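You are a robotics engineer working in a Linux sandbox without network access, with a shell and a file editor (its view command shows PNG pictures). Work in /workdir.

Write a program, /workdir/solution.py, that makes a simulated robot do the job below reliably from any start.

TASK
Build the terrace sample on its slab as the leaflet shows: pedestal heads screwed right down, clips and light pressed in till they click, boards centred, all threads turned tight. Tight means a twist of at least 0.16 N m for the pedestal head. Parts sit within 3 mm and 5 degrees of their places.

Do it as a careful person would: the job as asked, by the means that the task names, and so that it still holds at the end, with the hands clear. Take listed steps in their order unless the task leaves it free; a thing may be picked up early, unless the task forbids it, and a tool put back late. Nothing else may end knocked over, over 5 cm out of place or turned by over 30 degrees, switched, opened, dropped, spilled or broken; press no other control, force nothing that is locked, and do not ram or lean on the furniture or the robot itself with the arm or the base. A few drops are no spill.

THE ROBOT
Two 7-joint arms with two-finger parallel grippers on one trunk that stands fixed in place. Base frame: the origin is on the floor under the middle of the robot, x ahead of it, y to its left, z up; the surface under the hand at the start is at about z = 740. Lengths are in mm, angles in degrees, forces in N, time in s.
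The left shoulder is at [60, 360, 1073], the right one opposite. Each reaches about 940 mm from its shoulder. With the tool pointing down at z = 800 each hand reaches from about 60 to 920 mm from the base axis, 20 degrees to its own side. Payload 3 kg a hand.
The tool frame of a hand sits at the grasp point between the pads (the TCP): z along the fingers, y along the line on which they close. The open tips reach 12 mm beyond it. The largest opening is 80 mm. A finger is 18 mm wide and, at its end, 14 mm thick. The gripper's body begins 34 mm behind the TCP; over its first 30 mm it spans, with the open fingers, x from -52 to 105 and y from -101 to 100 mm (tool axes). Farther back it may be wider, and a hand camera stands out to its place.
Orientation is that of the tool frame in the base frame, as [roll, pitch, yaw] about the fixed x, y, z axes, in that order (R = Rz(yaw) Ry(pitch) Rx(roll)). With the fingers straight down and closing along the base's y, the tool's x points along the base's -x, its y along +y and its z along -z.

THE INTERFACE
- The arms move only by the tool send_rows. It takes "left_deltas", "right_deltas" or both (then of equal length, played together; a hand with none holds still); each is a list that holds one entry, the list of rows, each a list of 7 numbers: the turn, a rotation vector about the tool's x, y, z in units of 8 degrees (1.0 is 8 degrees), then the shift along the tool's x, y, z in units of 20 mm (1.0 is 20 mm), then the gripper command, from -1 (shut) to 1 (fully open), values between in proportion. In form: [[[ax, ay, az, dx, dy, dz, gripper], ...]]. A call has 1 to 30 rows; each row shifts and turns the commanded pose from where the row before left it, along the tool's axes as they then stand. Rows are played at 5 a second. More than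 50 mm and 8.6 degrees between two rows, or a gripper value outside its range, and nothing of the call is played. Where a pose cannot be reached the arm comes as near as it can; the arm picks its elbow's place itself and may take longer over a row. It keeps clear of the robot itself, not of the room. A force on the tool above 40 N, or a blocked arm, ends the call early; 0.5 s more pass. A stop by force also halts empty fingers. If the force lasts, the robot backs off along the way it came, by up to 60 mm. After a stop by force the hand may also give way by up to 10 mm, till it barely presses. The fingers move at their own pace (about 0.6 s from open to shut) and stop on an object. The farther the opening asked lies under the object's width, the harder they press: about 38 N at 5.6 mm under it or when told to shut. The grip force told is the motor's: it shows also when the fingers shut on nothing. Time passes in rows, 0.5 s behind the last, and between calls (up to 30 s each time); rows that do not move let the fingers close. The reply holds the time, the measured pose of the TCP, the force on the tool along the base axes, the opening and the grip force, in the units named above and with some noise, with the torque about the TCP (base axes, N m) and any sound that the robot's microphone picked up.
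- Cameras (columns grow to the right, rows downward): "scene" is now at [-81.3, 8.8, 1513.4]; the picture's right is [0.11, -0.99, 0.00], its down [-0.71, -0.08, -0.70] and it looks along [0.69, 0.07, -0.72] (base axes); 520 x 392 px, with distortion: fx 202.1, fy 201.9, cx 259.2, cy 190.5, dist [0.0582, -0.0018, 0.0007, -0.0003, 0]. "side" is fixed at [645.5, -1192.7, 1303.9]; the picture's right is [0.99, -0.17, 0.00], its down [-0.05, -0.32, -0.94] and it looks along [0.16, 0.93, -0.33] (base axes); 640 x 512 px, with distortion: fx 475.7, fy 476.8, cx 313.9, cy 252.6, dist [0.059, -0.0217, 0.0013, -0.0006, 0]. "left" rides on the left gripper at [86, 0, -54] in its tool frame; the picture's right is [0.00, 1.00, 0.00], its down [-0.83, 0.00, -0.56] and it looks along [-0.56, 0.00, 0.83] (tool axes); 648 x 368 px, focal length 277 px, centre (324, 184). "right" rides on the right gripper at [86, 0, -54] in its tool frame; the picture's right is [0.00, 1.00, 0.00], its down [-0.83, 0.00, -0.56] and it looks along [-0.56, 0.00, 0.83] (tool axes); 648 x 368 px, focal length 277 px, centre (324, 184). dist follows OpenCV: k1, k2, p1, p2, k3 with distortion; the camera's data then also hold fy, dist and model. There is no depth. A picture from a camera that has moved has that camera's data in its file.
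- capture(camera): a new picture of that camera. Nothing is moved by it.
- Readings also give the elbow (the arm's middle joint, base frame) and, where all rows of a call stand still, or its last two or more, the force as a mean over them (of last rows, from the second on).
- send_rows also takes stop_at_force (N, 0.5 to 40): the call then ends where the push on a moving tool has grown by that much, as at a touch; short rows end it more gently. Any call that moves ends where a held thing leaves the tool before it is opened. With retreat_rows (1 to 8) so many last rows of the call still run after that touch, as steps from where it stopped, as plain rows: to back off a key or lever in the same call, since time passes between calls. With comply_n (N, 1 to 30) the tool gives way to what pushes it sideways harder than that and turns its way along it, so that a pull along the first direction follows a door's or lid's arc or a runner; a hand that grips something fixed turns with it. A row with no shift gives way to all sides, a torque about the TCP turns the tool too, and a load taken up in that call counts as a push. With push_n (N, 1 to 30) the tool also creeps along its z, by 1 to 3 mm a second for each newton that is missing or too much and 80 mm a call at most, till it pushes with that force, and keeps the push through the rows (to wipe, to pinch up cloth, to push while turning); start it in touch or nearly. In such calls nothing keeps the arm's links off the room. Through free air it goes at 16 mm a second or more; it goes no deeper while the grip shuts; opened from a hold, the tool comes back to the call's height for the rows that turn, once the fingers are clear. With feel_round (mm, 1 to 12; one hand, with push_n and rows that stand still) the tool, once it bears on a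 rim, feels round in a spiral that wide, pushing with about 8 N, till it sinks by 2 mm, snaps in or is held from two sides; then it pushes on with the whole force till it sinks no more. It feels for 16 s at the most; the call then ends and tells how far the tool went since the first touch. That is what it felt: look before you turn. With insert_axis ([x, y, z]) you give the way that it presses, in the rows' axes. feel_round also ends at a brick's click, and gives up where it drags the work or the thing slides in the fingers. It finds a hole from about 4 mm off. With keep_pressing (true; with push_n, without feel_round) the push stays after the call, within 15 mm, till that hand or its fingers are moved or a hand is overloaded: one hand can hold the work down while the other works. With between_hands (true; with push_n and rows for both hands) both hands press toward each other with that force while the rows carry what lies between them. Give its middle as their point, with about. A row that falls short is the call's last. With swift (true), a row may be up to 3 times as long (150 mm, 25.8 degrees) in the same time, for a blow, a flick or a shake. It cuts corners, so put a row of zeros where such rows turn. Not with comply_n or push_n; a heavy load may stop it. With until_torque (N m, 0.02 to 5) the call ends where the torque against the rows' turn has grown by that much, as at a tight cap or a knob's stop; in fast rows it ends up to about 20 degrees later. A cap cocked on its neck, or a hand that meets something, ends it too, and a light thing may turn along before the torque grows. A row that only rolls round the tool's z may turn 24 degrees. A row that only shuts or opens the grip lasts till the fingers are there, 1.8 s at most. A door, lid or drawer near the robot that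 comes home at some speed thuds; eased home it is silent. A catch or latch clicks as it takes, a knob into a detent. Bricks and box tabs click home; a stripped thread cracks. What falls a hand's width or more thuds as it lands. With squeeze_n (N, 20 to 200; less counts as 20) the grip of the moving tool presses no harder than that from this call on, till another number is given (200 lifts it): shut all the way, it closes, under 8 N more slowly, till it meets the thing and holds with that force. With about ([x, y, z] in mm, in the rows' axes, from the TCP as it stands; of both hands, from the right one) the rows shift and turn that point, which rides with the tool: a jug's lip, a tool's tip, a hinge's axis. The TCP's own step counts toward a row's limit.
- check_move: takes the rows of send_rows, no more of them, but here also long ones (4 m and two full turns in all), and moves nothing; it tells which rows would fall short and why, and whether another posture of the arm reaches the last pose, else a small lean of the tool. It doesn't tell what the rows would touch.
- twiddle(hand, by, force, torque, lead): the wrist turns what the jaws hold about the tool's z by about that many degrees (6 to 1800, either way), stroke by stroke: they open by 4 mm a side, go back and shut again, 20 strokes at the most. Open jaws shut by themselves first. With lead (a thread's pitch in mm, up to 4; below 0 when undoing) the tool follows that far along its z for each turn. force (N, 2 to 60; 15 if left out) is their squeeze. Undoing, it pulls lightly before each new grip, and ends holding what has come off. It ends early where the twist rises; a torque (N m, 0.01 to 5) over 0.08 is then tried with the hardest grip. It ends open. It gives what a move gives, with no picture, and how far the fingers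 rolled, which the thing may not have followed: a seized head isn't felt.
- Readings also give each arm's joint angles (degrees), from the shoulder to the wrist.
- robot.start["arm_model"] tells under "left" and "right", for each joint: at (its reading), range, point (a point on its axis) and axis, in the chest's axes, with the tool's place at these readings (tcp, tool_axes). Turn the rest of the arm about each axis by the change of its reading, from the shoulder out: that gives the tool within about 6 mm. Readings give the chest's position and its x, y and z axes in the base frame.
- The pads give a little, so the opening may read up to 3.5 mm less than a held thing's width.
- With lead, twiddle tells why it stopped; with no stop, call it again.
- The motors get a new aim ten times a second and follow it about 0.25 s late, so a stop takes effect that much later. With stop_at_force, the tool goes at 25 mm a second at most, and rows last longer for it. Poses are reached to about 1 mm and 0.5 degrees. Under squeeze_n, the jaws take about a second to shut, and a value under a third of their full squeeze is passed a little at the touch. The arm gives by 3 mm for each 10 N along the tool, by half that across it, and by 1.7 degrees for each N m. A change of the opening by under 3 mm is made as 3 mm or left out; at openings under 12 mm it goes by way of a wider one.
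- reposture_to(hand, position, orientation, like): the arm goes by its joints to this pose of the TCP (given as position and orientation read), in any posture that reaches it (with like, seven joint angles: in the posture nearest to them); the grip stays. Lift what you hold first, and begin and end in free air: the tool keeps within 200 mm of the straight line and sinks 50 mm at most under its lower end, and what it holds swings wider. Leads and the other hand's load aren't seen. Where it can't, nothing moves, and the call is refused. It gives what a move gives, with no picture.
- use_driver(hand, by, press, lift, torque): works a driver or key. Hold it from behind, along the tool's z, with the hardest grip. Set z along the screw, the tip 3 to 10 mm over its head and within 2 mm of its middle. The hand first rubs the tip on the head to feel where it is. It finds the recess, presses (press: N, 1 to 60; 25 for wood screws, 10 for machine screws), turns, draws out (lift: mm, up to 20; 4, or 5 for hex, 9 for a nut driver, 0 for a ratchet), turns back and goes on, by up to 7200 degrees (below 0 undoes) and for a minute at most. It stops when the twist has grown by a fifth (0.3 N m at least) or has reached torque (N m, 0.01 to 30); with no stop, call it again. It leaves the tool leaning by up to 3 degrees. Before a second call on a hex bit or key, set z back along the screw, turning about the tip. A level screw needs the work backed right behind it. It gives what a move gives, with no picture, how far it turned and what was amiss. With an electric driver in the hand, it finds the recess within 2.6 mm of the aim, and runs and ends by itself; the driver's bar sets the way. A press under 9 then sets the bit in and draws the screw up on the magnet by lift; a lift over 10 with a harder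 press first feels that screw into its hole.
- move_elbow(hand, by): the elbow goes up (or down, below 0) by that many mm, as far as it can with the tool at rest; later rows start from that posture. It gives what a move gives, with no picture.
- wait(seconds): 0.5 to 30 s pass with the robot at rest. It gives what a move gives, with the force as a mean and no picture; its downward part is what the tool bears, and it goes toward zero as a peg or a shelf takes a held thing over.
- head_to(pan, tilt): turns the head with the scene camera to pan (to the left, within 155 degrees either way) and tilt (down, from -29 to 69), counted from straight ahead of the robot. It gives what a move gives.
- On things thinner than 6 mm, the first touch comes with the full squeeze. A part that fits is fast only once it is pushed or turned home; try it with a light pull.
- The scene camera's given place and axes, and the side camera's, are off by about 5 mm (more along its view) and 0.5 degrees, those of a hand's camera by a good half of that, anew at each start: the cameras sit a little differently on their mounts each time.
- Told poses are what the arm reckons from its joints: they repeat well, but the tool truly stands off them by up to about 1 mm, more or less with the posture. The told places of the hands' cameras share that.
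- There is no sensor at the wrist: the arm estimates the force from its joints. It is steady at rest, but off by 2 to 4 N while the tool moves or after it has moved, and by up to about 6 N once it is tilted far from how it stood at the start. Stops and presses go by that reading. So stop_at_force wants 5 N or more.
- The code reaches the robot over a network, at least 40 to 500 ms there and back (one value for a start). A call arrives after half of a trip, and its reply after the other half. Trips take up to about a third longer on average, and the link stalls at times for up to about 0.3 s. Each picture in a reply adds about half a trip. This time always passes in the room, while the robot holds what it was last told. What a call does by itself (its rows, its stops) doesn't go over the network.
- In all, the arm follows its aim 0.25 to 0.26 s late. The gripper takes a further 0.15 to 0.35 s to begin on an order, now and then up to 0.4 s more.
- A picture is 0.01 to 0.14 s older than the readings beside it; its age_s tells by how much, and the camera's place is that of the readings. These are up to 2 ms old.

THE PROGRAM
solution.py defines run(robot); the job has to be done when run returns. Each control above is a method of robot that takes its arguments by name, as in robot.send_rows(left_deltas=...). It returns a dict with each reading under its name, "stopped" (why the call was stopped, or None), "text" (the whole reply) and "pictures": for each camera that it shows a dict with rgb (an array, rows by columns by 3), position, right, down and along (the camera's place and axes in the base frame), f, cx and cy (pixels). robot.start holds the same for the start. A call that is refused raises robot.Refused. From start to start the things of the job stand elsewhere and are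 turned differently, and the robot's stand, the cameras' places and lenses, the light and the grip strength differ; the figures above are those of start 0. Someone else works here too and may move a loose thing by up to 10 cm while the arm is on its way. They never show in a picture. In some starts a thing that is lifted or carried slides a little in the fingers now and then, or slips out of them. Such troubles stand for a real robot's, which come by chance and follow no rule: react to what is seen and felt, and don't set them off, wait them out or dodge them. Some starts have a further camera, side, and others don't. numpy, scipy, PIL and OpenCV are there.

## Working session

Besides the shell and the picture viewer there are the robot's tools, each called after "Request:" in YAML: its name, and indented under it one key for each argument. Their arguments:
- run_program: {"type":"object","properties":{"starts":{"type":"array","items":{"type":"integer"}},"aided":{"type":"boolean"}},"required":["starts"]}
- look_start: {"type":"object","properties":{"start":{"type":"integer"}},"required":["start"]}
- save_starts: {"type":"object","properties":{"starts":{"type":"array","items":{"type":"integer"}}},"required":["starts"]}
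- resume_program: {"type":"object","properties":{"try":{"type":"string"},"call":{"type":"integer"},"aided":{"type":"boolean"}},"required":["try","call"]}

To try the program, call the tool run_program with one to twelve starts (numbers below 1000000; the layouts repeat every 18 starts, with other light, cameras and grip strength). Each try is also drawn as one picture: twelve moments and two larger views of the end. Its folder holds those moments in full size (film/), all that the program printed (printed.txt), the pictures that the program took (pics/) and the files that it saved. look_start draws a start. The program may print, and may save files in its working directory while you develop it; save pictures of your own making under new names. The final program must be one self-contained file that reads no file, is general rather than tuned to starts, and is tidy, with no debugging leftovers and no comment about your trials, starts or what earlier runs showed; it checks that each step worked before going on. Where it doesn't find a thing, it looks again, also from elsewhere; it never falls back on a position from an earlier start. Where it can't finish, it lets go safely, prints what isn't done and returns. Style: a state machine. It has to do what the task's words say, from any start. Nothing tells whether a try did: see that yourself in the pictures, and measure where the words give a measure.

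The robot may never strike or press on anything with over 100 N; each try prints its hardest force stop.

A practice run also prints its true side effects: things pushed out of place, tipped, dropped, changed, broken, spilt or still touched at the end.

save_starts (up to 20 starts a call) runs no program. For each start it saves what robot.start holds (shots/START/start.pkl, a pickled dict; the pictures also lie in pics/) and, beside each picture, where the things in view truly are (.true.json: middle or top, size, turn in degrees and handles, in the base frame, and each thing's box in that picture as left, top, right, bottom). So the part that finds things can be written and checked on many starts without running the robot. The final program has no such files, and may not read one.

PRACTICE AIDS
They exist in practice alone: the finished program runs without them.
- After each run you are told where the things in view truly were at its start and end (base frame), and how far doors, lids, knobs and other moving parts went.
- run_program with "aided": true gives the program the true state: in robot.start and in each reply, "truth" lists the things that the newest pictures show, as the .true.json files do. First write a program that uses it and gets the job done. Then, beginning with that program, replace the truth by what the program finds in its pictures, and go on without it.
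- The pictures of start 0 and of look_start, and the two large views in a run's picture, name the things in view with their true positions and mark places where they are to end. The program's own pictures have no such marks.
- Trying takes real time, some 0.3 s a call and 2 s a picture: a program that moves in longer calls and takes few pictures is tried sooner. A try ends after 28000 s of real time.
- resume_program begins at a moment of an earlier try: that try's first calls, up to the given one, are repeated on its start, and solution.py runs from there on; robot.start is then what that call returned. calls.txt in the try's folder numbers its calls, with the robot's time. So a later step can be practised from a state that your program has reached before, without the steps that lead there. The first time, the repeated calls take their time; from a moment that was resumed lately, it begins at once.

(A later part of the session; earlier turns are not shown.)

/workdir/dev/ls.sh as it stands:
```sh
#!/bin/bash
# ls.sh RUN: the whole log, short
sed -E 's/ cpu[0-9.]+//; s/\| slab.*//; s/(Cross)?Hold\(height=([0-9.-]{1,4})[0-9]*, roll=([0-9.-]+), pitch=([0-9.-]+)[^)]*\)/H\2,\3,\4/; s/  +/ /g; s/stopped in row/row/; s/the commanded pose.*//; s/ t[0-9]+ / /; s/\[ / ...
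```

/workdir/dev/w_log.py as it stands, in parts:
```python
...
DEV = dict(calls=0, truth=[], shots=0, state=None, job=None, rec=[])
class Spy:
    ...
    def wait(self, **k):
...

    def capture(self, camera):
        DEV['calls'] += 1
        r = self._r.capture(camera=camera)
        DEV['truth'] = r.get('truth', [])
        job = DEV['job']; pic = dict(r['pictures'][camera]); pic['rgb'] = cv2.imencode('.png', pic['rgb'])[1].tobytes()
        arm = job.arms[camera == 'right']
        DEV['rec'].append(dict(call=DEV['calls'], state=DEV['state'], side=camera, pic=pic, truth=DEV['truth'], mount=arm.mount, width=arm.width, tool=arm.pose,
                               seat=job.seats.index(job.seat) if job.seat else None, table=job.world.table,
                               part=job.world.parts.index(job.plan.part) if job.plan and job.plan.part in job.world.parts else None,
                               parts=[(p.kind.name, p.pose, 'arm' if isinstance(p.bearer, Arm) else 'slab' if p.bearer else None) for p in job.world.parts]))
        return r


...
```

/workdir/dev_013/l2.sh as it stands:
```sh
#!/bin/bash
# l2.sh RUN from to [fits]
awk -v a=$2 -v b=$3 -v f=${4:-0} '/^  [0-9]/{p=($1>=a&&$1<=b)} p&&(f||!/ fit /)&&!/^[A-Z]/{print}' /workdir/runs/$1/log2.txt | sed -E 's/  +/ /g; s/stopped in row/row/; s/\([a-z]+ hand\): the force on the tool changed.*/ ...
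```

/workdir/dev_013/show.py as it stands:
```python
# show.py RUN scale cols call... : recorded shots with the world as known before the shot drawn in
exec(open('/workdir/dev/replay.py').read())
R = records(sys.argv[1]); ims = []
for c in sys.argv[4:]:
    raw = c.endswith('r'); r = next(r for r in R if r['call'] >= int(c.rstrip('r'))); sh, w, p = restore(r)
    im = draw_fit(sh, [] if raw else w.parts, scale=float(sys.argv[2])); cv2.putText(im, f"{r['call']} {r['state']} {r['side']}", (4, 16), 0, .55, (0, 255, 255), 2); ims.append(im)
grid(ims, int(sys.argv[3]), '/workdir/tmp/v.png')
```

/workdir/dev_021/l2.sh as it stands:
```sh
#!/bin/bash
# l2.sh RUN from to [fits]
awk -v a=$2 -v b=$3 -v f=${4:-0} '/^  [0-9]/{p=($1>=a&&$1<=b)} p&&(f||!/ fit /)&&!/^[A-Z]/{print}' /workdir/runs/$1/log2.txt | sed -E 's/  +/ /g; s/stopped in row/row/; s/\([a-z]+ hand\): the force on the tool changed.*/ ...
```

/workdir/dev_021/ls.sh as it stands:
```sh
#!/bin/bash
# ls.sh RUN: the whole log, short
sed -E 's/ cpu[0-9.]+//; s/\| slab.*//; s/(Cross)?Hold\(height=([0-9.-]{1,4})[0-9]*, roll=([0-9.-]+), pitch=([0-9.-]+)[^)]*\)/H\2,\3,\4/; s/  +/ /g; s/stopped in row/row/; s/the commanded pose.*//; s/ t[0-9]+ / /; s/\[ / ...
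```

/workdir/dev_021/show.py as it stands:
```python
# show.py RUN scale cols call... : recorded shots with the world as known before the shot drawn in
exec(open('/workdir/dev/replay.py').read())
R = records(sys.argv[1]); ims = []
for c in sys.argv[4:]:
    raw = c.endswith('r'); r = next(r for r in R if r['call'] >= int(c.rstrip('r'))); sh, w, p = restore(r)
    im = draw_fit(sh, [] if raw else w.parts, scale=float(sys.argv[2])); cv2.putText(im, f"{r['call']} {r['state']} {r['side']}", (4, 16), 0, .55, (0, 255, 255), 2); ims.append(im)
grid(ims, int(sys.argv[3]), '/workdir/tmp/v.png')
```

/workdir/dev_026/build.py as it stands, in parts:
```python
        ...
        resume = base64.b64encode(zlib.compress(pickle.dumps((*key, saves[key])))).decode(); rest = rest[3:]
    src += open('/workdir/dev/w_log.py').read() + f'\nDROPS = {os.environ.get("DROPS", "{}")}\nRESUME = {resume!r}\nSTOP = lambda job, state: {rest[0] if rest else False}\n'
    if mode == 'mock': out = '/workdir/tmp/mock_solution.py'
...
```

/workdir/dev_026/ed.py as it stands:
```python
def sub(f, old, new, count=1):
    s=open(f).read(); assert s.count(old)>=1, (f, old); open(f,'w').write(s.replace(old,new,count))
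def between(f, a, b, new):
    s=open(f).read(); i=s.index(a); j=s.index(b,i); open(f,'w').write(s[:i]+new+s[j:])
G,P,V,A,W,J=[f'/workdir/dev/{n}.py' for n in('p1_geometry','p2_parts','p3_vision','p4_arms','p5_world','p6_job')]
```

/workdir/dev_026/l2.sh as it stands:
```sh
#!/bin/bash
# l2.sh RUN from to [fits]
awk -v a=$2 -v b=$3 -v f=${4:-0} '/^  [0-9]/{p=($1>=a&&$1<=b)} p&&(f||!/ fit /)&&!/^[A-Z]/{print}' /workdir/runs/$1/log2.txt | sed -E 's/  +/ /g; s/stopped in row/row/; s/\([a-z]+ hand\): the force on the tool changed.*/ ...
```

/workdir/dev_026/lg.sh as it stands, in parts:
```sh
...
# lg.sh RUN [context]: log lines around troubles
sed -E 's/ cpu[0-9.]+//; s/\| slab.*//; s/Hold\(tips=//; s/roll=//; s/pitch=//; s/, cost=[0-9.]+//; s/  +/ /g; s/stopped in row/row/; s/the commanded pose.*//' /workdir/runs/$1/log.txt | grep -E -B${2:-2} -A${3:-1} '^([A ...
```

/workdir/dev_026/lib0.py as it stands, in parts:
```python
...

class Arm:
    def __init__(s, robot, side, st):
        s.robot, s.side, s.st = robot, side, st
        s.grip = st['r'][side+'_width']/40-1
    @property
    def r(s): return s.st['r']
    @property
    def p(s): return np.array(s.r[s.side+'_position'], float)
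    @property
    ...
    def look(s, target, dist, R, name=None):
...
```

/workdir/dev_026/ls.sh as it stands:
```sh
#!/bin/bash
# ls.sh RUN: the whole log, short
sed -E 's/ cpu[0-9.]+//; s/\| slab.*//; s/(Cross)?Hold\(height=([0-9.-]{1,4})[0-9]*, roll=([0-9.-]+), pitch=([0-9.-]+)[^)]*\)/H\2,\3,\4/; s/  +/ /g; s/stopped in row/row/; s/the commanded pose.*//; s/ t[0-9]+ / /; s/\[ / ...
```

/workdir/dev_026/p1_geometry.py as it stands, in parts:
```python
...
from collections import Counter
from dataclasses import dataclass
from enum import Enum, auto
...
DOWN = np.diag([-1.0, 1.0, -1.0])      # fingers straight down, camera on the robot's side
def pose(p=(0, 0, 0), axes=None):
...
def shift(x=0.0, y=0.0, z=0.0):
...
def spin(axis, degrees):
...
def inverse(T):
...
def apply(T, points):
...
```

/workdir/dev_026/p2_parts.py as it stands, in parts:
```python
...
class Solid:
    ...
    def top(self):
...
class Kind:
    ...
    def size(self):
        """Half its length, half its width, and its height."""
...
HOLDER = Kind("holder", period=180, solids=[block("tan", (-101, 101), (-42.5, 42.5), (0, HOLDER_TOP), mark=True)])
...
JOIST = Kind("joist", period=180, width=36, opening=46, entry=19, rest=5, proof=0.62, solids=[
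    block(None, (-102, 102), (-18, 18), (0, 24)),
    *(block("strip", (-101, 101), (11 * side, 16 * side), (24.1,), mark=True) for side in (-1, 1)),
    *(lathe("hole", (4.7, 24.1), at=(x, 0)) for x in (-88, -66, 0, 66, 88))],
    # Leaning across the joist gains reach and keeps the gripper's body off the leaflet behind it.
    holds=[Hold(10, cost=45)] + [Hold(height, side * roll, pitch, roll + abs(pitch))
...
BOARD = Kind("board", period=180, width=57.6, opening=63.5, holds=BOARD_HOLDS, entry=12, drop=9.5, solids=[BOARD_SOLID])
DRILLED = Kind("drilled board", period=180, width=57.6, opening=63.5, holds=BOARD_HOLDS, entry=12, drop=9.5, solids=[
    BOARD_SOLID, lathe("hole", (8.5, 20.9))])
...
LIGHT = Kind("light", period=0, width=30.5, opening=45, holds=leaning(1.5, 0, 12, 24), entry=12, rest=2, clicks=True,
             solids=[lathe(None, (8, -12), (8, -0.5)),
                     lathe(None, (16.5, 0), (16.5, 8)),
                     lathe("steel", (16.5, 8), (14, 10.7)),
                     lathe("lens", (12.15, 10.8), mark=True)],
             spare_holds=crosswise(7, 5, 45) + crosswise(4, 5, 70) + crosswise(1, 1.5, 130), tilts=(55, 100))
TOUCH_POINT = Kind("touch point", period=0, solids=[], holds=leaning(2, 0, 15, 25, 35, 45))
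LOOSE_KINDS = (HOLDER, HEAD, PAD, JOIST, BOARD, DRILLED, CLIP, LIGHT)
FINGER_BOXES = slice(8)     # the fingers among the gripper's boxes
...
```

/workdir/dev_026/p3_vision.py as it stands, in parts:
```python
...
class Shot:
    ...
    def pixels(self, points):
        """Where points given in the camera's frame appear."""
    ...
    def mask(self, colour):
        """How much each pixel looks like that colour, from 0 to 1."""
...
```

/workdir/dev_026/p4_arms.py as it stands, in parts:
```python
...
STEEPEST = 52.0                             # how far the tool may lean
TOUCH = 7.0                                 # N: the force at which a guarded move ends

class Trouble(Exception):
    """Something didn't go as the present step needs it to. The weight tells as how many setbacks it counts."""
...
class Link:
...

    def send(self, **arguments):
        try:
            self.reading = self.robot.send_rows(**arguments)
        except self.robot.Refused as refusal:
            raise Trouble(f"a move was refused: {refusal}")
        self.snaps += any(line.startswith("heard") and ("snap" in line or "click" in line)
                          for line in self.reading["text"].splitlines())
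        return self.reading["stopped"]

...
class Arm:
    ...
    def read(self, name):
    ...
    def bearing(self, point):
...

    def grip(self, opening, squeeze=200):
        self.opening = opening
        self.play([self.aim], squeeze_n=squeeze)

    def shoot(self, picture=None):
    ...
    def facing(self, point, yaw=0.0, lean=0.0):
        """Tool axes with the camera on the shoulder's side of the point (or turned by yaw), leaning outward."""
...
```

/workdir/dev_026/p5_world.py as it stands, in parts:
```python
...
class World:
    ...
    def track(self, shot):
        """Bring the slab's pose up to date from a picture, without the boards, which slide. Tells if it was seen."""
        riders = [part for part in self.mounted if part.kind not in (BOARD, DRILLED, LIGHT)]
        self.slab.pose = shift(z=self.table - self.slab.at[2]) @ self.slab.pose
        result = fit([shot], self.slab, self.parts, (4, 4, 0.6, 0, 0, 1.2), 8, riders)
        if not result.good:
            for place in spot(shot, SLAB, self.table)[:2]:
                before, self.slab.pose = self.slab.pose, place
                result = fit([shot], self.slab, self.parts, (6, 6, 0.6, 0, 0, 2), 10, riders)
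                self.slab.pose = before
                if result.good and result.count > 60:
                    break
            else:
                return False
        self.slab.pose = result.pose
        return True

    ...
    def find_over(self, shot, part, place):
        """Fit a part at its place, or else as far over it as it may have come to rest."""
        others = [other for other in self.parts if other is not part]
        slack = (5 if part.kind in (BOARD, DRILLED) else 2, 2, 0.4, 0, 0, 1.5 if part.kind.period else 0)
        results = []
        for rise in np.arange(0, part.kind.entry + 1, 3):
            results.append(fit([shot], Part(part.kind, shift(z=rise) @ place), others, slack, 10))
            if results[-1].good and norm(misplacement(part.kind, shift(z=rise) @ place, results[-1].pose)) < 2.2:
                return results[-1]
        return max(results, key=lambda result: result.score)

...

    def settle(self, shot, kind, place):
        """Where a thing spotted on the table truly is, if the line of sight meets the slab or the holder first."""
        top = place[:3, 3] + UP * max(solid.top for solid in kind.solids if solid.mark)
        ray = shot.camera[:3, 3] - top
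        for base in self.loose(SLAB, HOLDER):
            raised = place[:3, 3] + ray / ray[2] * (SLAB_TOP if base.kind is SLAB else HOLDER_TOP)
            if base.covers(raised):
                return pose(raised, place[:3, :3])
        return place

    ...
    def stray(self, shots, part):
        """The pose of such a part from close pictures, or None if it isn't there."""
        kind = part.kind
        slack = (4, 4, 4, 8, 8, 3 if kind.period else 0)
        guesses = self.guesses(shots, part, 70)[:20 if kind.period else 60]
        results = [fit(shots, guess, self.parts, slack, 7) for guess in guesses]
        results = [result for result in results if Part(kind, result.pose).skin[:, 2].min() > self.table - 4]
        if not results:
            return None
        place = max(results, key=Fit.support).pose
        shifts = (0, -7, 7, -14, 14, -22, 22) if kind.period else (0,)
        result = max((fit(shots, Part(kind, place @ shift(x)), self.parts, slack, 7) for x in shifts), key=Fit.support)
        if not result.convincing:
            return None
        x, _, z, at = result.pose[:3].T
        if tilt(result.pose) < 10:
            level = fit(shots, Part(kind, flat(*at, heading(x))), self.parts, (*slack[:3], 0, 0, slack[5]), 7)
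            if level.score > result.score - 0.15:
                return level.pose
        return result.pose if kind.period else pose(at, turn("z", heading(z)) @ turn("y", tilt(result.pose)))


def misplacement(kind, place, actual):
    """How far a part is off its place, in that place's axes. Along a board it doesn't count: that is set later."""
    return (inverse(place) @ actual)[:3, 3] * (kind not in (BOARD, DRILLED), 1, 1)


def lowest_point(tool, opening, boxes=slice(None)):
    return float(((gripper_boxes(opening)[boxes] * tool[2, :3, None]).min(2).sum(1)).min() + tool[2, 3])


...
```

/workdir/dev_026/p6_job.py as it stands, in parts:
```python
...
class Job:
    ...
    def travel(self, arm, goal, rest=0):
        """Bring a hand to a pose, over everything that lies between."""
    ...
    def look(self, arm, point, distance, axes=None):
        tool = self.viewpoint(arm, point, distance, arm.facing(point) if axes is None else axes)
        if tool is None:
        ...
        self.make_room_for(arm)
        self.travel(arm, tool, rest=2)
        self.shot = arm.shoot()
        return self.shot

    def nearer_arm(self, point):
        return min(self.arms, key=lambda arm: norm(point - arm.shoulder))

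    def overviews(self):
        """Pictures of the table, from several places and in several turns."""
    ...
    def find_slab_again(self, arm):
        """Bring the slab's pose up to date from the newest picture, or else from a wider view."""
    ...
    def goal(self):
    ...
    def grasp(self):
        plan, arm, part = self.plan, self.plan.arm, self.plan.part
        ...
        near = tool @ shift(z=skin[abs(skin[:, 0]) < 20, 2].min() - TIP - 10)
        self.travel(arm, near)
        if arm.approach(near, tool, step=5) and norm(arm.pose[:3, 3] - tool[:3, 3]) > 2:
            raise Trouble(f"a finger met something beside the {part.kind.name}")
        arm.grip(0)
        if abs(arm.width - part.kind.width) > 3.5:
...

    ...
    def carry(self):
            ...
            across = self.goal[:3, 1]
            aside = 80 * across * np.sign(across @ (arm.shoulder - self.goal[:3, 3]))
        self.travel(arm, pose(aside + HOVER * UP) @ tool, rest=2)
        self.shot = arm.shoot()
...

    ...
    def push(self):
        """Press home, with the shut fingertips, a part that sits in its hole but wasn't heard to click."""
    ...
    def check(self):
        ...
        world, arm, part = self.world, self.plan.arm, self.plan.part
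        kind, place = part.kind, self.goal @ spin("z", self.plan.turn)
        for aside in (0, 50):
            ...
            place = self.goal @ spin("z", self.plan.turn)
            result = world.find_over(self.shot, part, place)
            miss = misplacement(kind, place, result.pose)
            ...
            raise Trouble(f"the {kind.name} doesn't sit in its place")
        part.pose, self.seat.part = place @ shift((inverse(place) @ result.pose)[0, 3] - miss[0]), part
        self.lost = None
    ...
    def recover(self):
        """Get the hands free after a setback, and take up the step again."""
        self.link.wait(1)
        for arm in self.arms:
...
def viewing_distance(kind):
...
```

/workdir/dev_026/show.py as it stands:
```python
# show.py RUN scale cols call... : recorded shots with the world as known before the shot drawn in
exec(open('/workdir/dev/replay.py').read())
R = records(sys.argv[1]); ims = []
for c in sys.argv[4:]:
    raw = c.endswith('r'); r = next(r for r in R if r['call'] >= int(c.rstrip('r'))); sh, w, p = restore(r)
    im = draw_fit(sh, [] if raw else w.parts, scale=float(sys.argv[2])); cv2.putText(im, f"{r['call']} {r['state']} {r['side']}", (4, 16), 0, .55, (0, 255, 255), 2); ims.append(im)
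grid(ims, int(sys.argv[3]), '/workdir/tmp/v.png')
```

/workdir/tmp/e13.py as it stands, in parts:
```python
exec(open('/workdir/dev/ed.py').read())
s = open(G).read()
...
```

```bash
cd /workdir && cp -r dev dev_030 && python3 - <<'E'
exec(open('/workdir/dev/ed.py').read())
# B
between(A,'    def send(self, **arguments):','class Arm:','''    def call(self, control, **arguments):
        try:
            self.reading = getattr(self.robot, control)(**arguments)
        except self.robot.Refused as refusal:
            raise Trouble(f"{control} was refused: {refusal}")

    def send(self, **arguments):
        self.call("send_rows", **arguments)
        self.snaps += any(line.startswith("heard") and ("snap" in line or "click" in line)
                          for line in self.reading["text"].splitlines())
        return self.reading["stopped"]


''')
sub(J,'self.link.wait(1)','self.link.call("wait", seconds=1)')
sub(A,'''TOUCH = 7.0 ''','''WOUND_UP = 65.0                             # how far the upper arm may be turned about itself
TOUCH = 7.0 ''')
sub(A,'''    def grip(self, opening''','''    def unwind(self):
        """Take the plain posture, with the elbow on top. Where that is refused, the arm stays as it is."""
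        plain = [-self.sign * self.bearing(self.aim[:3, 3]), 0, 0, 135, 0, 45, float(self.read("joint angles")[6])]
        with suppress(Trouble):
            self.link.call("move_elbow", hand=self.side, by=100)
        with suppress(Trouble):
            self.link.call("reposture_to", hand=self.side, position=self.read("position").tolist(),
                           orientation=self.read("orientation").tolist(), like=plain)
        self.aim = self.pose

    def grip(self, opening''')
sub(G,'from dataclasses','from contextlib import suppress\nfrom dataclasses')
sub(J,'''        self.travel(arm, tool, rest=2)
        self.shot = arm.shoot()
        return self.shot
''','''        self.travel(arm, tool, rest=2)
        if abs(arm.read("joint angles")[2]) > WOUND_UP and not arm.load:
            self.travel(arm, pose((560, 450 * arm.sign, 1000), DOWN))       # here the upper arm stands upright
            arm.unwind()
            self.travel(arm, tool, rest=2)
        self.shot = arm.shoot()
        return self.shot
''')
# C
sub(J,'''            aside = 80 * across * np.sign(across @ (arm.shoulder - self.goal[:3, 3]))
''','''            toward = arm.shoulder if part.kind is JOIST else apply(world.slab.pose, (-20, 0, 0))
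            aside = 80 * across * np.sign(across @ (toward - self.goal[:3, 3]))
''')
# A
sub(P,'''LOOSE_KINDS = (HOLDER,''','''BOARDS = (BOARD, DRILLED)
LOOSE_KINDS = (HOLDER,''')
for f in (W,J):
    s=open(f).read(); s=s.replace('(BOARD, DRILLED, LIGHT)','(*BOARDS, LIGHT)').replace('(BOARD, DRILLED)','BOARDS'); open(f,'w').write(s)
between(W,'def misplacement(','def lowest_point','''def slid_toward(kind, place, actual):
    """A board's place, slid along its clips toward where the board is: that much is set right later by a push."""
    return place @ shift(np.clip((inverse(place) @ actual)[0, 3], -45, 45)) if kind in BOARDS else place


def misplacement(kind, place, actual):
    """How far a part is off its place, in that place's axes."""
    return (inverse(slid_toward(kind, place, actual)) @ actual)[:3, 3]


''')
sub(W,'''    def settle(self''','''    def runs_through(self, shot, board):
        """Whether a picture from too close to show a board's ends has wood all along the board's middle line."""
        line = [[(x, 0, BOARD.size[2]) for x in range(-110, 111, 2) if abs(x) > 12]]
        where = np.float32(shot.pixels(apply(inverse(shot.camera) @ board.pose, line)))
        return (1 - cv2.remap(shot.mask("wood"), where, None, cv2.INTER_NEAREST, borderValue=1)).sum() <= 5

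    def settle(self''')
sub(J,'''        self.travel(arm, near)
''','''        self.travel(arm, near)
        if part.kind in BOARDS and len(part.misses) < 3 and not self.world.runs_through(arm.shoot(), part):
            raise Trouble(f"the {part.kind.name} has been moved")
''')
between(J,'        kind, place = part.kind, self.goal @ spin("z", self.plan.turn)','            result = world.find_over','''        kind = part.kind
        for aside in (0, 50):
            place = slid_toward(kind, self.goal, part.pose)
            axes = arm.aim[:3, :3] if kind.period and not aside else arm.facing(place[:3, 3], aside * arm.sign)
            self.look(arm, apply(place, (0, 0, kind.size[2] / 2)), viewing_distance(kind), axes)
            self.find_slab_again(arm)
            place = slid_toward(kind, self.goal, part.pose) @ spin("z", self.plan.turn)
''')
sub(J,'place @ shift((inverse(place) @ result.pose)[0, 3] - miss[0]), part','slid_toward(kind, place, result.pose), part')
L='/workdir/dev/w_log.py'
sub(L,'''    def capture(self, camera):''','''    def _other(self, name, k):
        DEV['calls'] += 1
        try: r = getattr(self._r, name)(**k)
        except self.Refused as e: print('    !', name, 'refused', str(e)[:150]); raise
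        h = k['hand']; print('    ~', DEV['calls'], name, r[h + '_position'], [round(a) for a in r[h + '_joint angles']], r['stopped'] or '')
        return r

    def move_elbow(self, **k): return self._other('move_elbow', k)

    def reposture_to(self, **k): return self._other('reposture_to', k)

    def capture(self, camera):''')
E
grep -n "BOARDS" dev/p*.py | cut -c1-150; python3 dev/build.py resume 026_start119 451 CHOOSE
```

```text
dev/p2_parts.py:149:BOARDS = (BOARD, DRILLED)
dev/p5_world.py:53:        riders = [part for part in self.mounted if part.kind not in (*BOARDS, LIGHT)]
dev/p5_world.py:89:        slack = (5 if part.kind in BOARDS else 2, 2, 0.4, 0, 0, 1.5 if part.kind.period else 0)
dev/p5_world.py:189:    return place @ shift(np.clip((inverse(place) @ actual)[0, 3], -45, 45)) if kind in BOARDS else place
dev/p6_job.py:342:        elif kind in BOARDS:
dev/p6_job.py:411:        if part.kind in BOARDS and len(part.misses) < 3 and not self.world.runs_through(arm.shoot(), part):
dev/p6_job.py:586:        if kind in BOARDS:
dev/p6_job.py:662:            if seat.kind in BOARDS:
/workdir/solution.py 1939 lines
```

Request:
resume_program:
  try: "026_start119"
  call: 451
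  aided: true

```text
start 119: the program ran to its end; ended at 913 s after 112 calls; force stops 0; side effects: none; picture: runs/030_start119/film.png
truly, at the start (base frame, mm): pedestal slab middle [744.0, 54.0, 766.0], turned -93.0 degrees; joist pad middle [696.0, -276.0, 744.0], turned -91.0 degrees; joist pad middle [643.0, -363.0, 744.0], turned -100.0 degrees; joist pad middle [715.0, -336.0, 744.0], turned -93.0 degrees; joist pad middle [782.0, -392.0, 744.0], turned -102.0 degrees; aluminium joist middle [852.0, 416.0, 752.0], turned -9.0 degrees; aluminium joist middle [855.0, -253.0, 752.0], turned 4.0 degrees; reeded teak board middle [570.0, 384.0, 750.0], turned -90.0 degrees; drilled teak board middle [763.0, 349.0, 750.0], turned -90.0 degrees; reeded teak board middle [661.0, 358.0, 750.0], turned -96.0 degrees; pedestal head middle [690.0, -134.0, 766.0], turned -99.0 degrees; pedestal head middle [709.0, -211.0, 766.0], turned -87.0 degrees; pedestal head middle [780.0, -143.0, 766.0], turned -84.0 degrees; pedestal head middle [785.0, -213.0, 766.0], turned -90.0 degrees; board clip middle [574.0, -135.0, 754.0], turned -96.0 degrees; board clip middle [569.0, -182.0, 754.0], turned -96.0 degrees
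truly, at the end (base frame, mm): pedestal slab middle [724.0, 51.0, 766.0], turned -94.0 degrees; joist pad middle [641.0, 136.0, 807.0], turned -95.0 degrees; joist pad middle [630.0, -22.0, 807.0], turned -52.0 degrees; joist pad middle [806.0, -34.0, 807.0], turned -70.0 degrees; aluminium joist middle [728.0, 130.0, 823.0], turned 86.0 degrees; aluminium joist middle [718.0, -28.0, 823.0], turned -94.0 degrees; reeded teak board middle [788.0, 46.0, 846.0], turned -94.0 degrees; drilled teak board middle [723.0, 51.0, 846.0], turned -94.0 degrees; reeded teak board middle [657.0, 55.0, 846.0], turned -94.0 degrees; pedestal head middle [817.0, 125.0, 804.0], turned -65.0 degrees; pedestal head middle [806.0, -35.0, 804.0], turned -58.0 degrees; pedestal head middle [641.0, 137.0, 804.0], turned -56.0 degrees; pedestal head middle [631.0, -23.0, 804.0], turned -50.0 degrees; board clip middle [718.0, -28.0, 837.0], turned -85.0 degrees; board clip middle [652.0, -23.0, 837.0], turned -70.0 degrees; marker light middle [723.0, 51.0, 858.0], turned -70.0 degrees
29 log lines; last: [562] t913 PARK>DONE cpu0.0
```

```bash
cd /workdir && sed -E 's/ cpu[0-9.]+//; s/\| slab.*//' runs/030_start119/log.txt | cut -c1-170; python3 dev/build.py resume 026_start121 471 CHOOSE
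```

```text
[451] t743 CHOOSE>SIGHT seat16 left board [570.3 383.5 740.9] Hold(height=8, roll=0.0, pitch=0.0, cost=0.0, depth=5.0) turn 0 cost 5 
[451] t750 SIGHT>GRASP board [570.2 383.6 740.8] err [ 0.2 -0.4  1.2] dyaw -0.1 tilt 0.0/0
[454] t758 GRASP>CARRY board [570.6 383.1 761.2] err [ 0.6 -0.9 21.6] dyaw -0.1 tilt 0.0/0 inhand [-0.3 -0.  19.6] [ 0.  -0.4 -0. ] 
[460] t761 CARRY>LOWER board [675.4  53.4 902.8] err [ 0.5 -0.6  0.2] dyaw 0.2 tilt 0.3/0 inhand [-0.3  0.1 20.8] [ 0.  -0.3 -0.1] 
[462] t766 LOWER>RELEASE off [ 0.5  0.5 -1.5] F[ 0.4 -0.1  3. ]
[467] t781 CHECK>CHOOSE board [756.5  49.3 836.2] err [0.5 0.3 0.6] dyaw -0.1 tilt 0.0/0 
[476] t781 CHOOSE>SIGHT seat17 left board [661.1 357.6 740.8] Hold(height=8, roll=0.0, pitch=0.0, cost=0.0, depth=5.0) turn 180 cost 5 
[476] t784 SIGHT>GRASP board [660.8 357.8 740.7] err [-0.2 -0.2  1.1] dyaw -0.2 tilt 0.0/0
[478] t791 GRASP>CARRY board [660.9 358.1 760.4] err [-0.2  0.1 20.8] dyaw -0.2 tilt 0.1/0 inhand [-0.3  0.1 21.8] [-0.2 -0.2 -0.1] 
[484] t794 CARRY>LOWER board [703.7  52.8 906.3] err [-0.3 -0.3  0.7] dyaw 0.3 tilt 0.4/0 inhand [-0.3 -0.2 22.1] [-0.3 -0.2 -0. ] 
[486] t799 LOWER>RELEASE off [-0.1  0.2 -1.1] F[-1.   0.7  3.8]
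[491] t803 CHECK>CHOOSE board [624.   57.7 836.6] err [-0.  -0.3  1. ] dyaw 0.1 tilt 0.0/0 
[493] t803 CHOOSE>SIGHT seat18 left drilled board [762.7 348.6 740.7] Hold(height=13, roll=0.0, pitch=0.0, cost=3, depth=5.0) turn 0 cost 17 
[493] t806 SIGHT>GRASP drilled board [762.7 348.3 740.6] err [-0.3 -0.7  1.1] dyaw -0.1 tilt 0.0/0
[495] t813 GRASP>CARRY drilled board [763.1 348.  761.1] err [ 0.1 -1.  21.6] dyaw -0.1 tilt 0.0/0 inhand [-0.3 -0.  26. ] [-0.  -0.4  0.1] 
[501] t817 CARRY>LOWER drilled board [610.3  57.6 906.7] err [ 0.3 -1.4  0.1] dyaw 0.4 tilt 0.2/0 inhand [-0.8  0.  26.7] [-0.  -0.4  0.1] 
[503] t821 LOWER>RELEASE off [ 0.3 -0.1  6.3] F[-2.3  1.   1.5]
[508] t830 CHECK>CHOOSE drilled board [689.4  54.1 836.3] err [0.4 0.1 0.7] dyaw 0.4 tilt 0.0/0 
[512] t830 CHOOSE>SIGHT seat19 right light [ 581.7 -286.7  752.5] Hold(height=1.5, roll=0, pitch=0, cost=0, depth=5.0) turn 30 cost 0 
[512] t836 SIGHT>GRASP light [ 581.6 -286.5  752.4] err [ 0.6  0.5 -2.2] tilt 0.0/0
[515] t842 GRASP>CARRY w30.4
[520] t850 CARRY>LOWER light [604.   -0.  971.7] err [ 0.   1.  -1.9] tilt 0.2/0 inhand [ 0.1  0.  14.3] [-0.3  0.1  0.2] 
[524] t856 LOWER>PRESS off [-0.2  0.4  1. ] F[1.4 0.4 1.9]
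[527] t862 PRESS>RELEASE off [-1.1  0.1 -0.2] F[ 4.  -0.1  0. ]
[536] t866 CHECK>CHOOSE light [689.3  53.5 857. ] err [ 0.3 -0.5 -1.6] tilt 0.0/0 
[538] t866 CHOOSE>RETURN_SLAB
[538] t882 RETURN_SLAB>CENTRE 
[545] t910 CENTRE>PARK 
[562] t913 PARK>DONE
/workdir/solution.py 1939 lines
```

Request:
resume_program:
  try: "026_start121"
  call: 471
  aided: true

```text
start 121: the program ran to its end; ended at 1050 s after 133 calls; force stops 0; side effects: none; picture: runs/031_start121/film.png
truly, at the start (base frame, mm): pedestal slab middle [734.0, 69.0, 766.0], turned -84.0 degrees; joist pad middle [712.0, -292.0, 744.0], turned -94.0 degrees; joist pad middle [656.0, -386.0, 744.0], turned -123.0 degrees; joist pad middle [775.0, -284.0, 744.0], turned -89.0 degrees; joist pad middle [777.0, -356.0, 744.0], turned -112.0 degrees; aluminium joist middle [878.0, 374.0, 752.0], turned 0.0 degrees; aluminium joist middle [876.0, -267.0, 752.0], turned 16.0 degrees; reeded teak board middle [596.0, 398.0, 750.0], turned -85.0 degrees; drilled teak board middle [804.0, 363.0, 750.0], turned -95.0 degrees; reeded teak board middle [710.0, 401.0, 750.0], turned -94.0 degrees; pedestal head middle [717.0, -144.0, 766.0], turned -91.0 degrees; pedestal head middle [693.0, -219.0, 766.0], turned -92.0 degrees; pedestal head middle [788.0, -140.0, 766.0], turned -89.0 degrees; pedestal head middle [785.0, -213.0, 766.0], turned -90.0 degrees; board clip middle [580.0, -142.0, 754.0], turned -91.0 degrees; board clip middle [579.0, -190.0, 754.0], turned -91.0 degrees
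truly, at the end (base frame, mm): pedestal slab middle [715.0, 74.0, 766.0], turned -84.0 degrees; joist pad middle [619.0, 144.0, 807.0], turned -59.0 degrees; joist pad middle [794.0, 161.0, 807.0], turned -102.0 degrees; joist pad middle [809.0, 2.0, 807.0], turned -68.0 degrees; joist pad middle [634.0, -15.0, 807.0], turned -125.0 degrees; aluminium joist middle [722.0, -5.0, 823.0], turned 96.0 degrees; aluminium joist middle [706.0, 152.0, 823.0], turned 96.0 degrees; reeded teak board middle [648.0, 67.0, 846.0], turned -84.0 degrees; drilled teak board middle [714.0, 74.0, 846.0], turned -84.0 degrees; reeded teak board middle [779.0, 80.0, 846.0], turned -85.0 degrees; pedestal head middle [795.0, 162.0, 804.0], turned -68.0 degrees; pedestal head middle [810.0, 3.0, 804.0], turned -54.0 degrees; pedestal head middle [635.0, -14.0, 804.0], turned -54.0 degrees; pedestal head middle [619.0, 145.0, 804.0], turned -50.0 degrees; board clip middle [772.0, 159.0, 837.0], turned -70.0 degrees; board clip middle [706.0, 152.0, 837.0], turned -70.0 degrees
41 log lines; last: [603] t1050 PARK>DONE cpu0.0
GRASP: the board has been moved
SIGHT: the board doesn't lie as it did
```

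```bash
cd /workdir && dev/ls.sh 031_start121 | head -22; python3 dev/build.py resume 026_start119 462 FIND_FALLEN
```

```text
[471] CHOOSE>SIGHT seat16 left board [595.4 398.2 739.2] H8,0.0,0.0 turn 0 cost 4 
[471] SIGHT>GRASP board [595.4 397.6 739.1] err [-0.6 -0.4 -0.5] dyaw -0.3 tilt 0.0/0
GRASP: the board has been moved
[474] GRASP>RECOVER board [595.4 397.6 739.1] err [3.4 -63.4 -0.5] dyaw -0.3 tilt 0.0/0 
[478] CHOOSE>SIGHT seat16 left board [709.5 401.1 739.1] H8,0.0,0.0 turn 180 cost 5 
[478] SIGHT>GRASP board [709.5 401.4 739. ] err [-0.5 0.4 -0.6] dyaw -0.1 tilt 0.0/0
[493] CHECK>CHOOSE board [729.1 76.7 834. ] err [0.1 -0.3 -1.6] dyaw 0.1 tilt 0.0/0 
[495] CHOOSE>SIGHT seat17 left board [595.4 397.6 739.1] H13,0.0,0.0 turn 0 cost 22 
SIGHT: the board doesn't lie as it did
[495] SIGHT>RECOVER board [598.3 400.2 738.9] err [7.3 -93.8 -0.7] dyaw -0.3 tilt 0.0/0
 ~ 507 move_elbow [560.2, 450.4, 999.5] [87, 11, -98, 131, 14, 51, -21] 
 ~ 508 reposture_to [560.0, 450.5, 1000.0] [-24, -2, 14, 132, 0, 50, -11] 
[498] FIND_FALLEN>CHOOSE board [590.6 493.6 738. ] err [-0.4 -0.4 -1.6] dyaw -0.4 tilt 0.0/0 
[514] CHOOSE>SIGHT seat17 left board [590.6 493.6 738. ] H13,0.0,0.0 turn 180 cost 23 
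[514] SIGHT>GRASP board [590.4 493.6 738. ] err [-0.6 -0.4 -1.6] dyaw -0.3 tilt 0.0/0
[529] CHECK>CHOOSE board [598. 62.6 834.1] err [-0. 0.6 -1.5] dyaw 0.3 tilt 0.0/0 
[531] CHOOSE>SIGHT seat18 left drilled board [803.5 361.8 738.9] H13,0.0,0.0 turn 180 cost 17 
[531] SIGHT>GRASP drilled board [803.9 363.2 738.8] err [-0.1 0.2 -0.8] dyaw -0.4 tilt 0.0/0
[546] CHECK>CHOOSE drilled board [663.5 69. 834.3] err [-0.5 0. -1.3] dyaw 0.4 tilt 0.0/0 
[555] CHOOSE>SIGHT seat19 right light [602.4 -295.1 751. ] H1.5,0,0 turn 30 cost 0 
[555] SIGHT>GRASP light [602.6 -295.3 750.9] (no truth)
[565] LOWER>PRESS off [0.1 0.6 0.1] F[0.5 -2.7 1.5]
/workdir/solution.py 1939 lines
```

Request:
resume_program:
  try: "026_start119"
  call: 462
  aided: true

```text
start 119: the program ran to its end; ended at 1546 s after 318 calls; force stops 1, the hardest at 40 N; side effects: none; picture: runs/032_start119/film.png
truly, at the start (base frame, mm): pedestal slab middle [744.0, 54.0, 766.0], turned -93.0 degrees; joist pad middle [696.0, -276.0, 744.0], turned -91.0 degrees; joist pad middle [643.0, -363.0, 744.0], turned -100.0 degrees; joist pad middle [715.0, -336.0, 744.0], turned -93.0 degrees; joist pad middle [782.0, -392.0, 744.0], turned -102.0 degrees; aluminium joist middle [852.0, 416.0, 752.0], turned -9.0 degrees; aluminium joist middle [855.0, -253.0, 752.0], turned 4.0 degrees; reeded teak board middle [570.0, 384.0, 750.0], turned -90.0 degrees; drilled teak board middle [763.0, 349.0, 750.0], turned -90.0 degrees; reeded teak board middle [661.0, 358.0, 750.0], turned -96.0 degrees; pedestal head middle [690.0, -134.0, 766.0], turned -99.0 degrees; pedestal head middle [709.0, -211.0, 766.0], turned -87.0 degrees; pedestal head middle [780.0, -143.0, 766.0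], turned -84.0 degrees; pedestal head middle [785.0, -213.0, 766.0], turned -90.0 degrees; board clip middle [574.0, -135.0, 754.0], turned -96.0 degrees; board clip middle [569.0, -182.0, 754.0], turned -96.0 degrees
truly, at the end (base frame, mm): pedestal slab middle [689.0, 54.0, 766.0], turned -94.0 degrees; joist pad middle [607.0, 139.0, 807.0], turned -95.0 degrees; joist pad middle [782.0, 128.0, 807.0], turned -29.0 degrees; joist pad middle [596.0, -21.0, 807.0], turned -52.0 degrees; joist pad middle [772.0, -32.0, 807.0], turned -70.0 degrees; aluminium joist middle [695.0, 133.0, 823.0], turned 86.0 degrees; aluminium joist middle [684.0, -27.0, 823.0], turned -94.0 degrees; reeded teak board middle [634.0, 211.0, 768.0], turned -5.0 degrees; drilled teak board middle [762.0, 349.0, 750.0], turned -90.0 degrees; reeded teak board middle [756.0, 49.0, 846.0], turned -94.0 degrees; pedestal head middle [782.0, 128.0, 804.0], turned -65.0 degrees; pedestal head middle [772.0, -32.0, 804.0], turned -57.0 degrees; pedestal head middle [607.0, 139.0, 804.0], turned -56.0 degrees; pedestal head middle [597.0, -21.0, 804.0], turned -49.0 degrees; board clip middle [684.0, -27.0, 837.0], turned -85.0 degrees; board clip middle [695.0, 133.0, 837.0], turned -55.0 degrees
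82 log lines; last: [778] t1546 PARK>DONE cpu0.0
FIND_FALLEN: the left arm was stopped: stopped in row 10 (left hand): the held thing left the tool; the commanded pose i
DRAG: the left arm was stopped: stopped in row 13 (left hand): the force on the tool passed its limit at 40 N (the readi
DRAG: the board had to be shifted
DRAG: the board had to be shifted
DRAG: the board had to be shifted
DRAG: the board had to be shifted
DRAG: the board had to be shifted
DRAG: the board had to be shifted
DRAG: the board had to be shifted
DRAG: the board had to be shifted
DRAG: the board had to be shifted
DRAG: the board had to be shifted
DRAG: the board ha
```

```bash
cd /workdir && sed -E 's/ cpu[0-9.]+//; s/\| slab.*//' runs/032_start119/log.txt | cut -c1-190 | head -48
```

```text
    ! 469 ['left hand out of reach, approached as far as the arm can: row 15 (row 15: the arm is stretched; short by 19.0 ']
    ! 475 ['stopped in row 10 (left hand): the held thing left the tool; the commanded pose is now the measured one']
FIND_FALLEN: the left arm was stopped: stopped in row 10 (left hand): the held thing left the tool; the commanded pose is now the measured one
[462] t799 FIND_FALLEN>RECOVER board [570.4 383.6 741. ] err [-90.6  25.6   1.4] dyaw 6.0 tilt 0.0/0 
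[475] t801 RECOVER>FIND_FALLEN
    ~ 479 move_elbow [559.5, 450.3, 999.4] [72, -11, -81, 132, -14, 51, 0] 
    ~ 480 reposture_to [559.7, 450.3, 999.2] [11, -2, -22, 132, 0, 50, -10] 
[476] t835 FIND_FALLEN>CHOOSE board [664.6 205.7 758.5] err [-0.5 -0.8 -0.3] dyaw 0.4 tilt 9.1/6 
[492] t835 CHOOSE>SIGHT seat16 left board [662.1 357.7 740.7] Hold(height=8, roll=0.0, pitch=0.0, cost=0.0, depth=5.0) turn 180 cost 5 
[492] t843 SIGHT>GRASP board [660.9 357.9 740.6] err [-0.1 -0.1  1. ] dyaw -0.3 tilt 0.0/0
[494] t850 GRASP>CARRY board [660.6 357.8 760.4] err [-0.4 -0.2 20.8] dyaw -0.3 tilt 0.0/0 inhand [-0.5  0.  19.7] [-0.1 -0.2  0.1] 
[500] t854 CARRY>LOWER board [675.7  55.1 904.2] err [-0.3 -1.  -0.4] dyaw 0.5 tilt 0.3/0 inhand [-0.5 -0.1 20.1] [-0.1 -0.1  0.2] 
[502] t859 LOWER>RELEASE off [ 0.3  0.5 -1.3] F[ 0.5 -1.2  1.3]
[507] t874 CHECK>CHOOSE board [756.   49.  836.4] err [-0.  -0.   0.8] dyaw 0.3 tilt 0.0/0 
[516] t874 CHOOSE>DRAG
    ! 525 ['stopped in row 13 (left hand): the force on the tool passed its limit at 40 N (the readings are from after the']
DRAG: the left arm was stopped: stopped in row 13 (left hand): the force on the tool passed its limit at 40 N (the readings are from after the stop); the commanded pose is now the measured o
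[516] t900 DRAG>RECOVER 
[525] t903 RECOVER>CHOOSE
[527] t903 CHOOSE>DRAG
DRAG: the board had to be shifted
[527] t929 DRAG>RECOVER 
[536] t932 RECOVER>FIND_FALLEN
[538] t956 FIND_FALLEN>CHOOSE board [634.7 208.5 758.9] err [0.1 0.1 0.7] dyaw 0.2 tilt 16.1/14 
[550] t956 CHOOSE>DRAG
DRAG: the board had to be shifted
[550] t988 DRAG>RECOVER 
[559] t991 RECOVER>FIND_FALLEN
    ~ 564 move_elbow [559.7, 449.5, 999.4] [94, 6, -105, 132, 8, 50, -16] 
    ~ 565 reposture_to [559.2, 449.8, 999.2] [-10, -2, 0, 132, 0, 50, -10] 
[561] t1026 FIND_FALLEN>CHOOSE board [634.6 208.4 758.9] err [-0.1  0.1  0.7] dyaw 0.2 tilt 16.6/14 
[577] t1026 CHOOSE>DRAG
DRAG: the board had to be shifted
[577] t1057 DRAG>RECOVER 
[586] t1060 RECOVER>FIND_FALLEN
[588] t1085 FIND_FALLEN>CHOOSE board [634.6 208.4 758.6] err [-0.   0.   0.5] dyaw 0.2 tilt 16.1/14 
[600] t1085 CHOOSE>DRAG
DRAG: the board had to be shifted
[600] t1117 DRAG>RECOVER 
[609] t1120 RECOVER>FIND_FALLEN
[611] t1145 FIND_FALLEN>CHOOSE board [634.6 208.5 758.8] err [-0.1  0.2  0.6] dyaw 0.1 tilt 16.4/14 
[623] t1145 CHOOSE>DRAG
DRAG: the board had to be shifted
[623] t1174 DRAG>RECOVER 
[632] t1177 RECOVER>FIND_FALLEN
    ~ 643 move_elbow [559.3, 450.2, 999.9] [90, 9, -102, 132, 12, 50, -19] 
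    ~ 644 reposture_to [559.1, 449.7, 1000.3] [-14, -2, 4, 132, 0, 50, -11] 
[634] t1211 FIND_FALLEN>CHOOSE board [634.6 208.3 758.6] err [-0.1 -0.1  0.5] dyaw 0.1 tilt 15.9/14 
```

View /workdir/runs/032_start119/film.png

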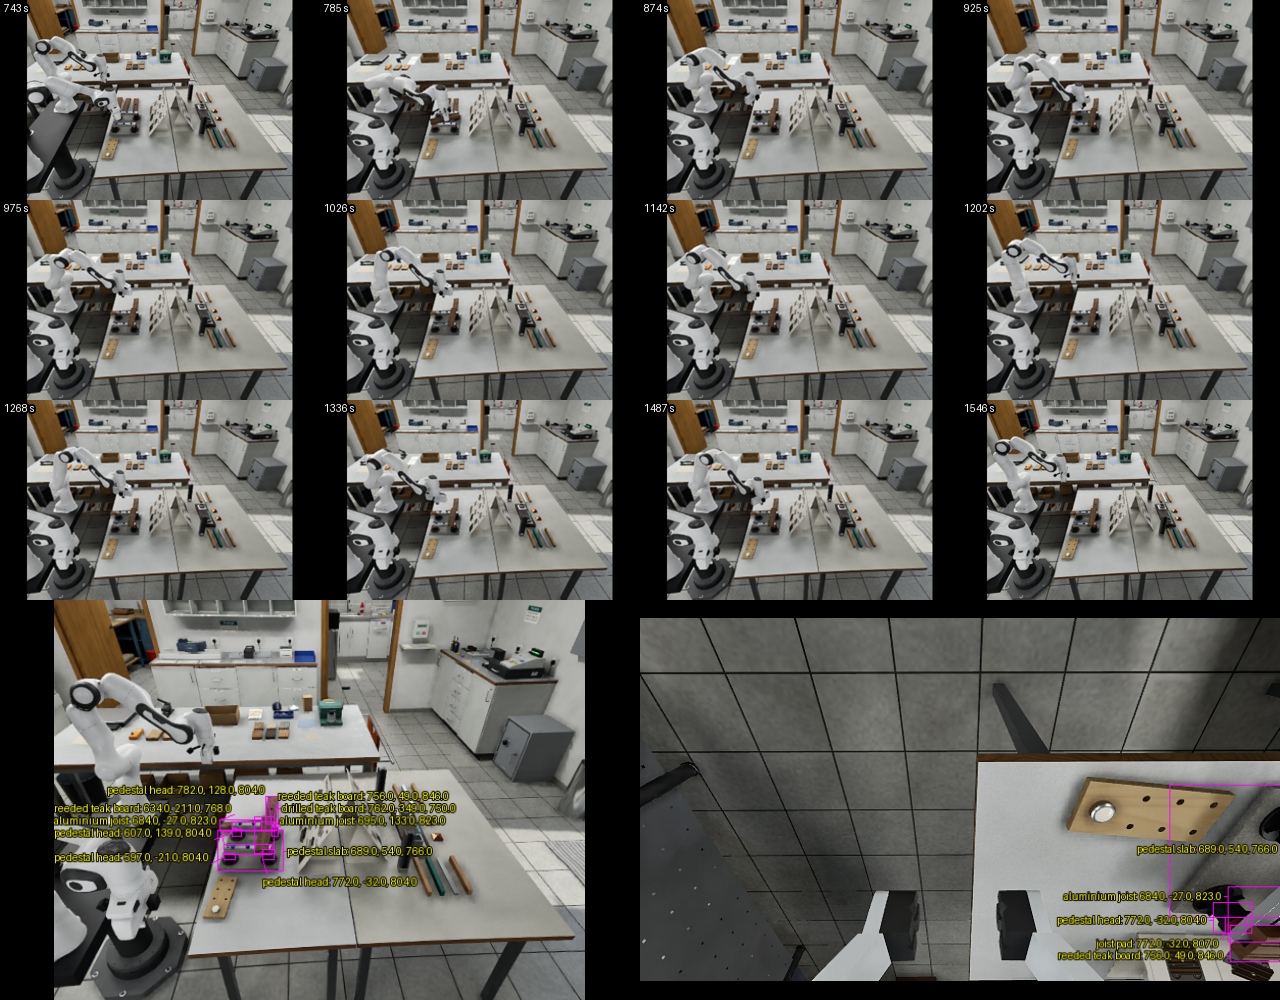

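```bash
cd /workdir && dev/l2.sh 032_start119 522 537 | sed -E 's/ J\[[^]]*\]//' | cut -c1-150; python3 dev/show.py 032_start119 1 2 518 522 529 533
```

```text
 523 DRAG t893.5 l n9 [671.1, 205.0, 813.2] [180.0, 14.7, 105.1] F[0.0, 2.2, 1.8] Tz0.05 w0.0 
 524 DRAG t896.5 l n12 [670.9, 205.4, 794.2] [180.0, 14.6, 105.1] F[-0.2, 1.9, 2.1] Tz0.09 w0.0 ['row 12 TOUCH
 525 DRAG t899.9 l n13 [640.9, 214.0, 791.6] [179.2, 14.6, 105.0] F[1.3, 1.7, 1.3] Tz-0.11 w0.5 ['row 13 (left hand): the force on the tool
 527 RECOVER t902.8 l n4 [637.4, 226.4, 839.6] [179.3, 14.6, 105.0] F[-0.1, 3.0, -0.1] Tz-0.01 w0.0 
 528 DRAG t908.7 l n25 [644.9, 147.9, 930.8] [179.9, 0.1, -109.5] F[0.0, 2.3, -1.4] Tz-0.06 w0.0 
 530 DRAG t912.0 l n13 [608.1, 224.2, 930.3] [-179.9, 0.3, 160.4] F[-0.4, 1.0, 0.4] Tz0.02 w0.0 
 532 DRAG t915.3 l n13 [684.9, 261.4, 930.1] [-179.9, -0.3, 70.6] F[-1.2, 2.7, 0.8] Tz-0.02 w0.0 
 534 DRAG t924.5 l n11 [641.0, 209.2, 824.5] [-180.0, 0.0, 134.8] F[-0.3, 1.8, 2.3] Tz0.02 w0.0 
 535 DRAG t927.5 l n12 [641.1, 209.8, 801.6] [179.9, 0.0, 134.8] F[-0.7, 2.4, 2.0] Tz-0.03 w0.0 
 536 DRAG t928.6 l n3 [640.8, 209.3, 832.6] [179.9, 0.0, 134.8] F[-0.5, 1.4, -0.5] Tz-0.09 w0.0 
```

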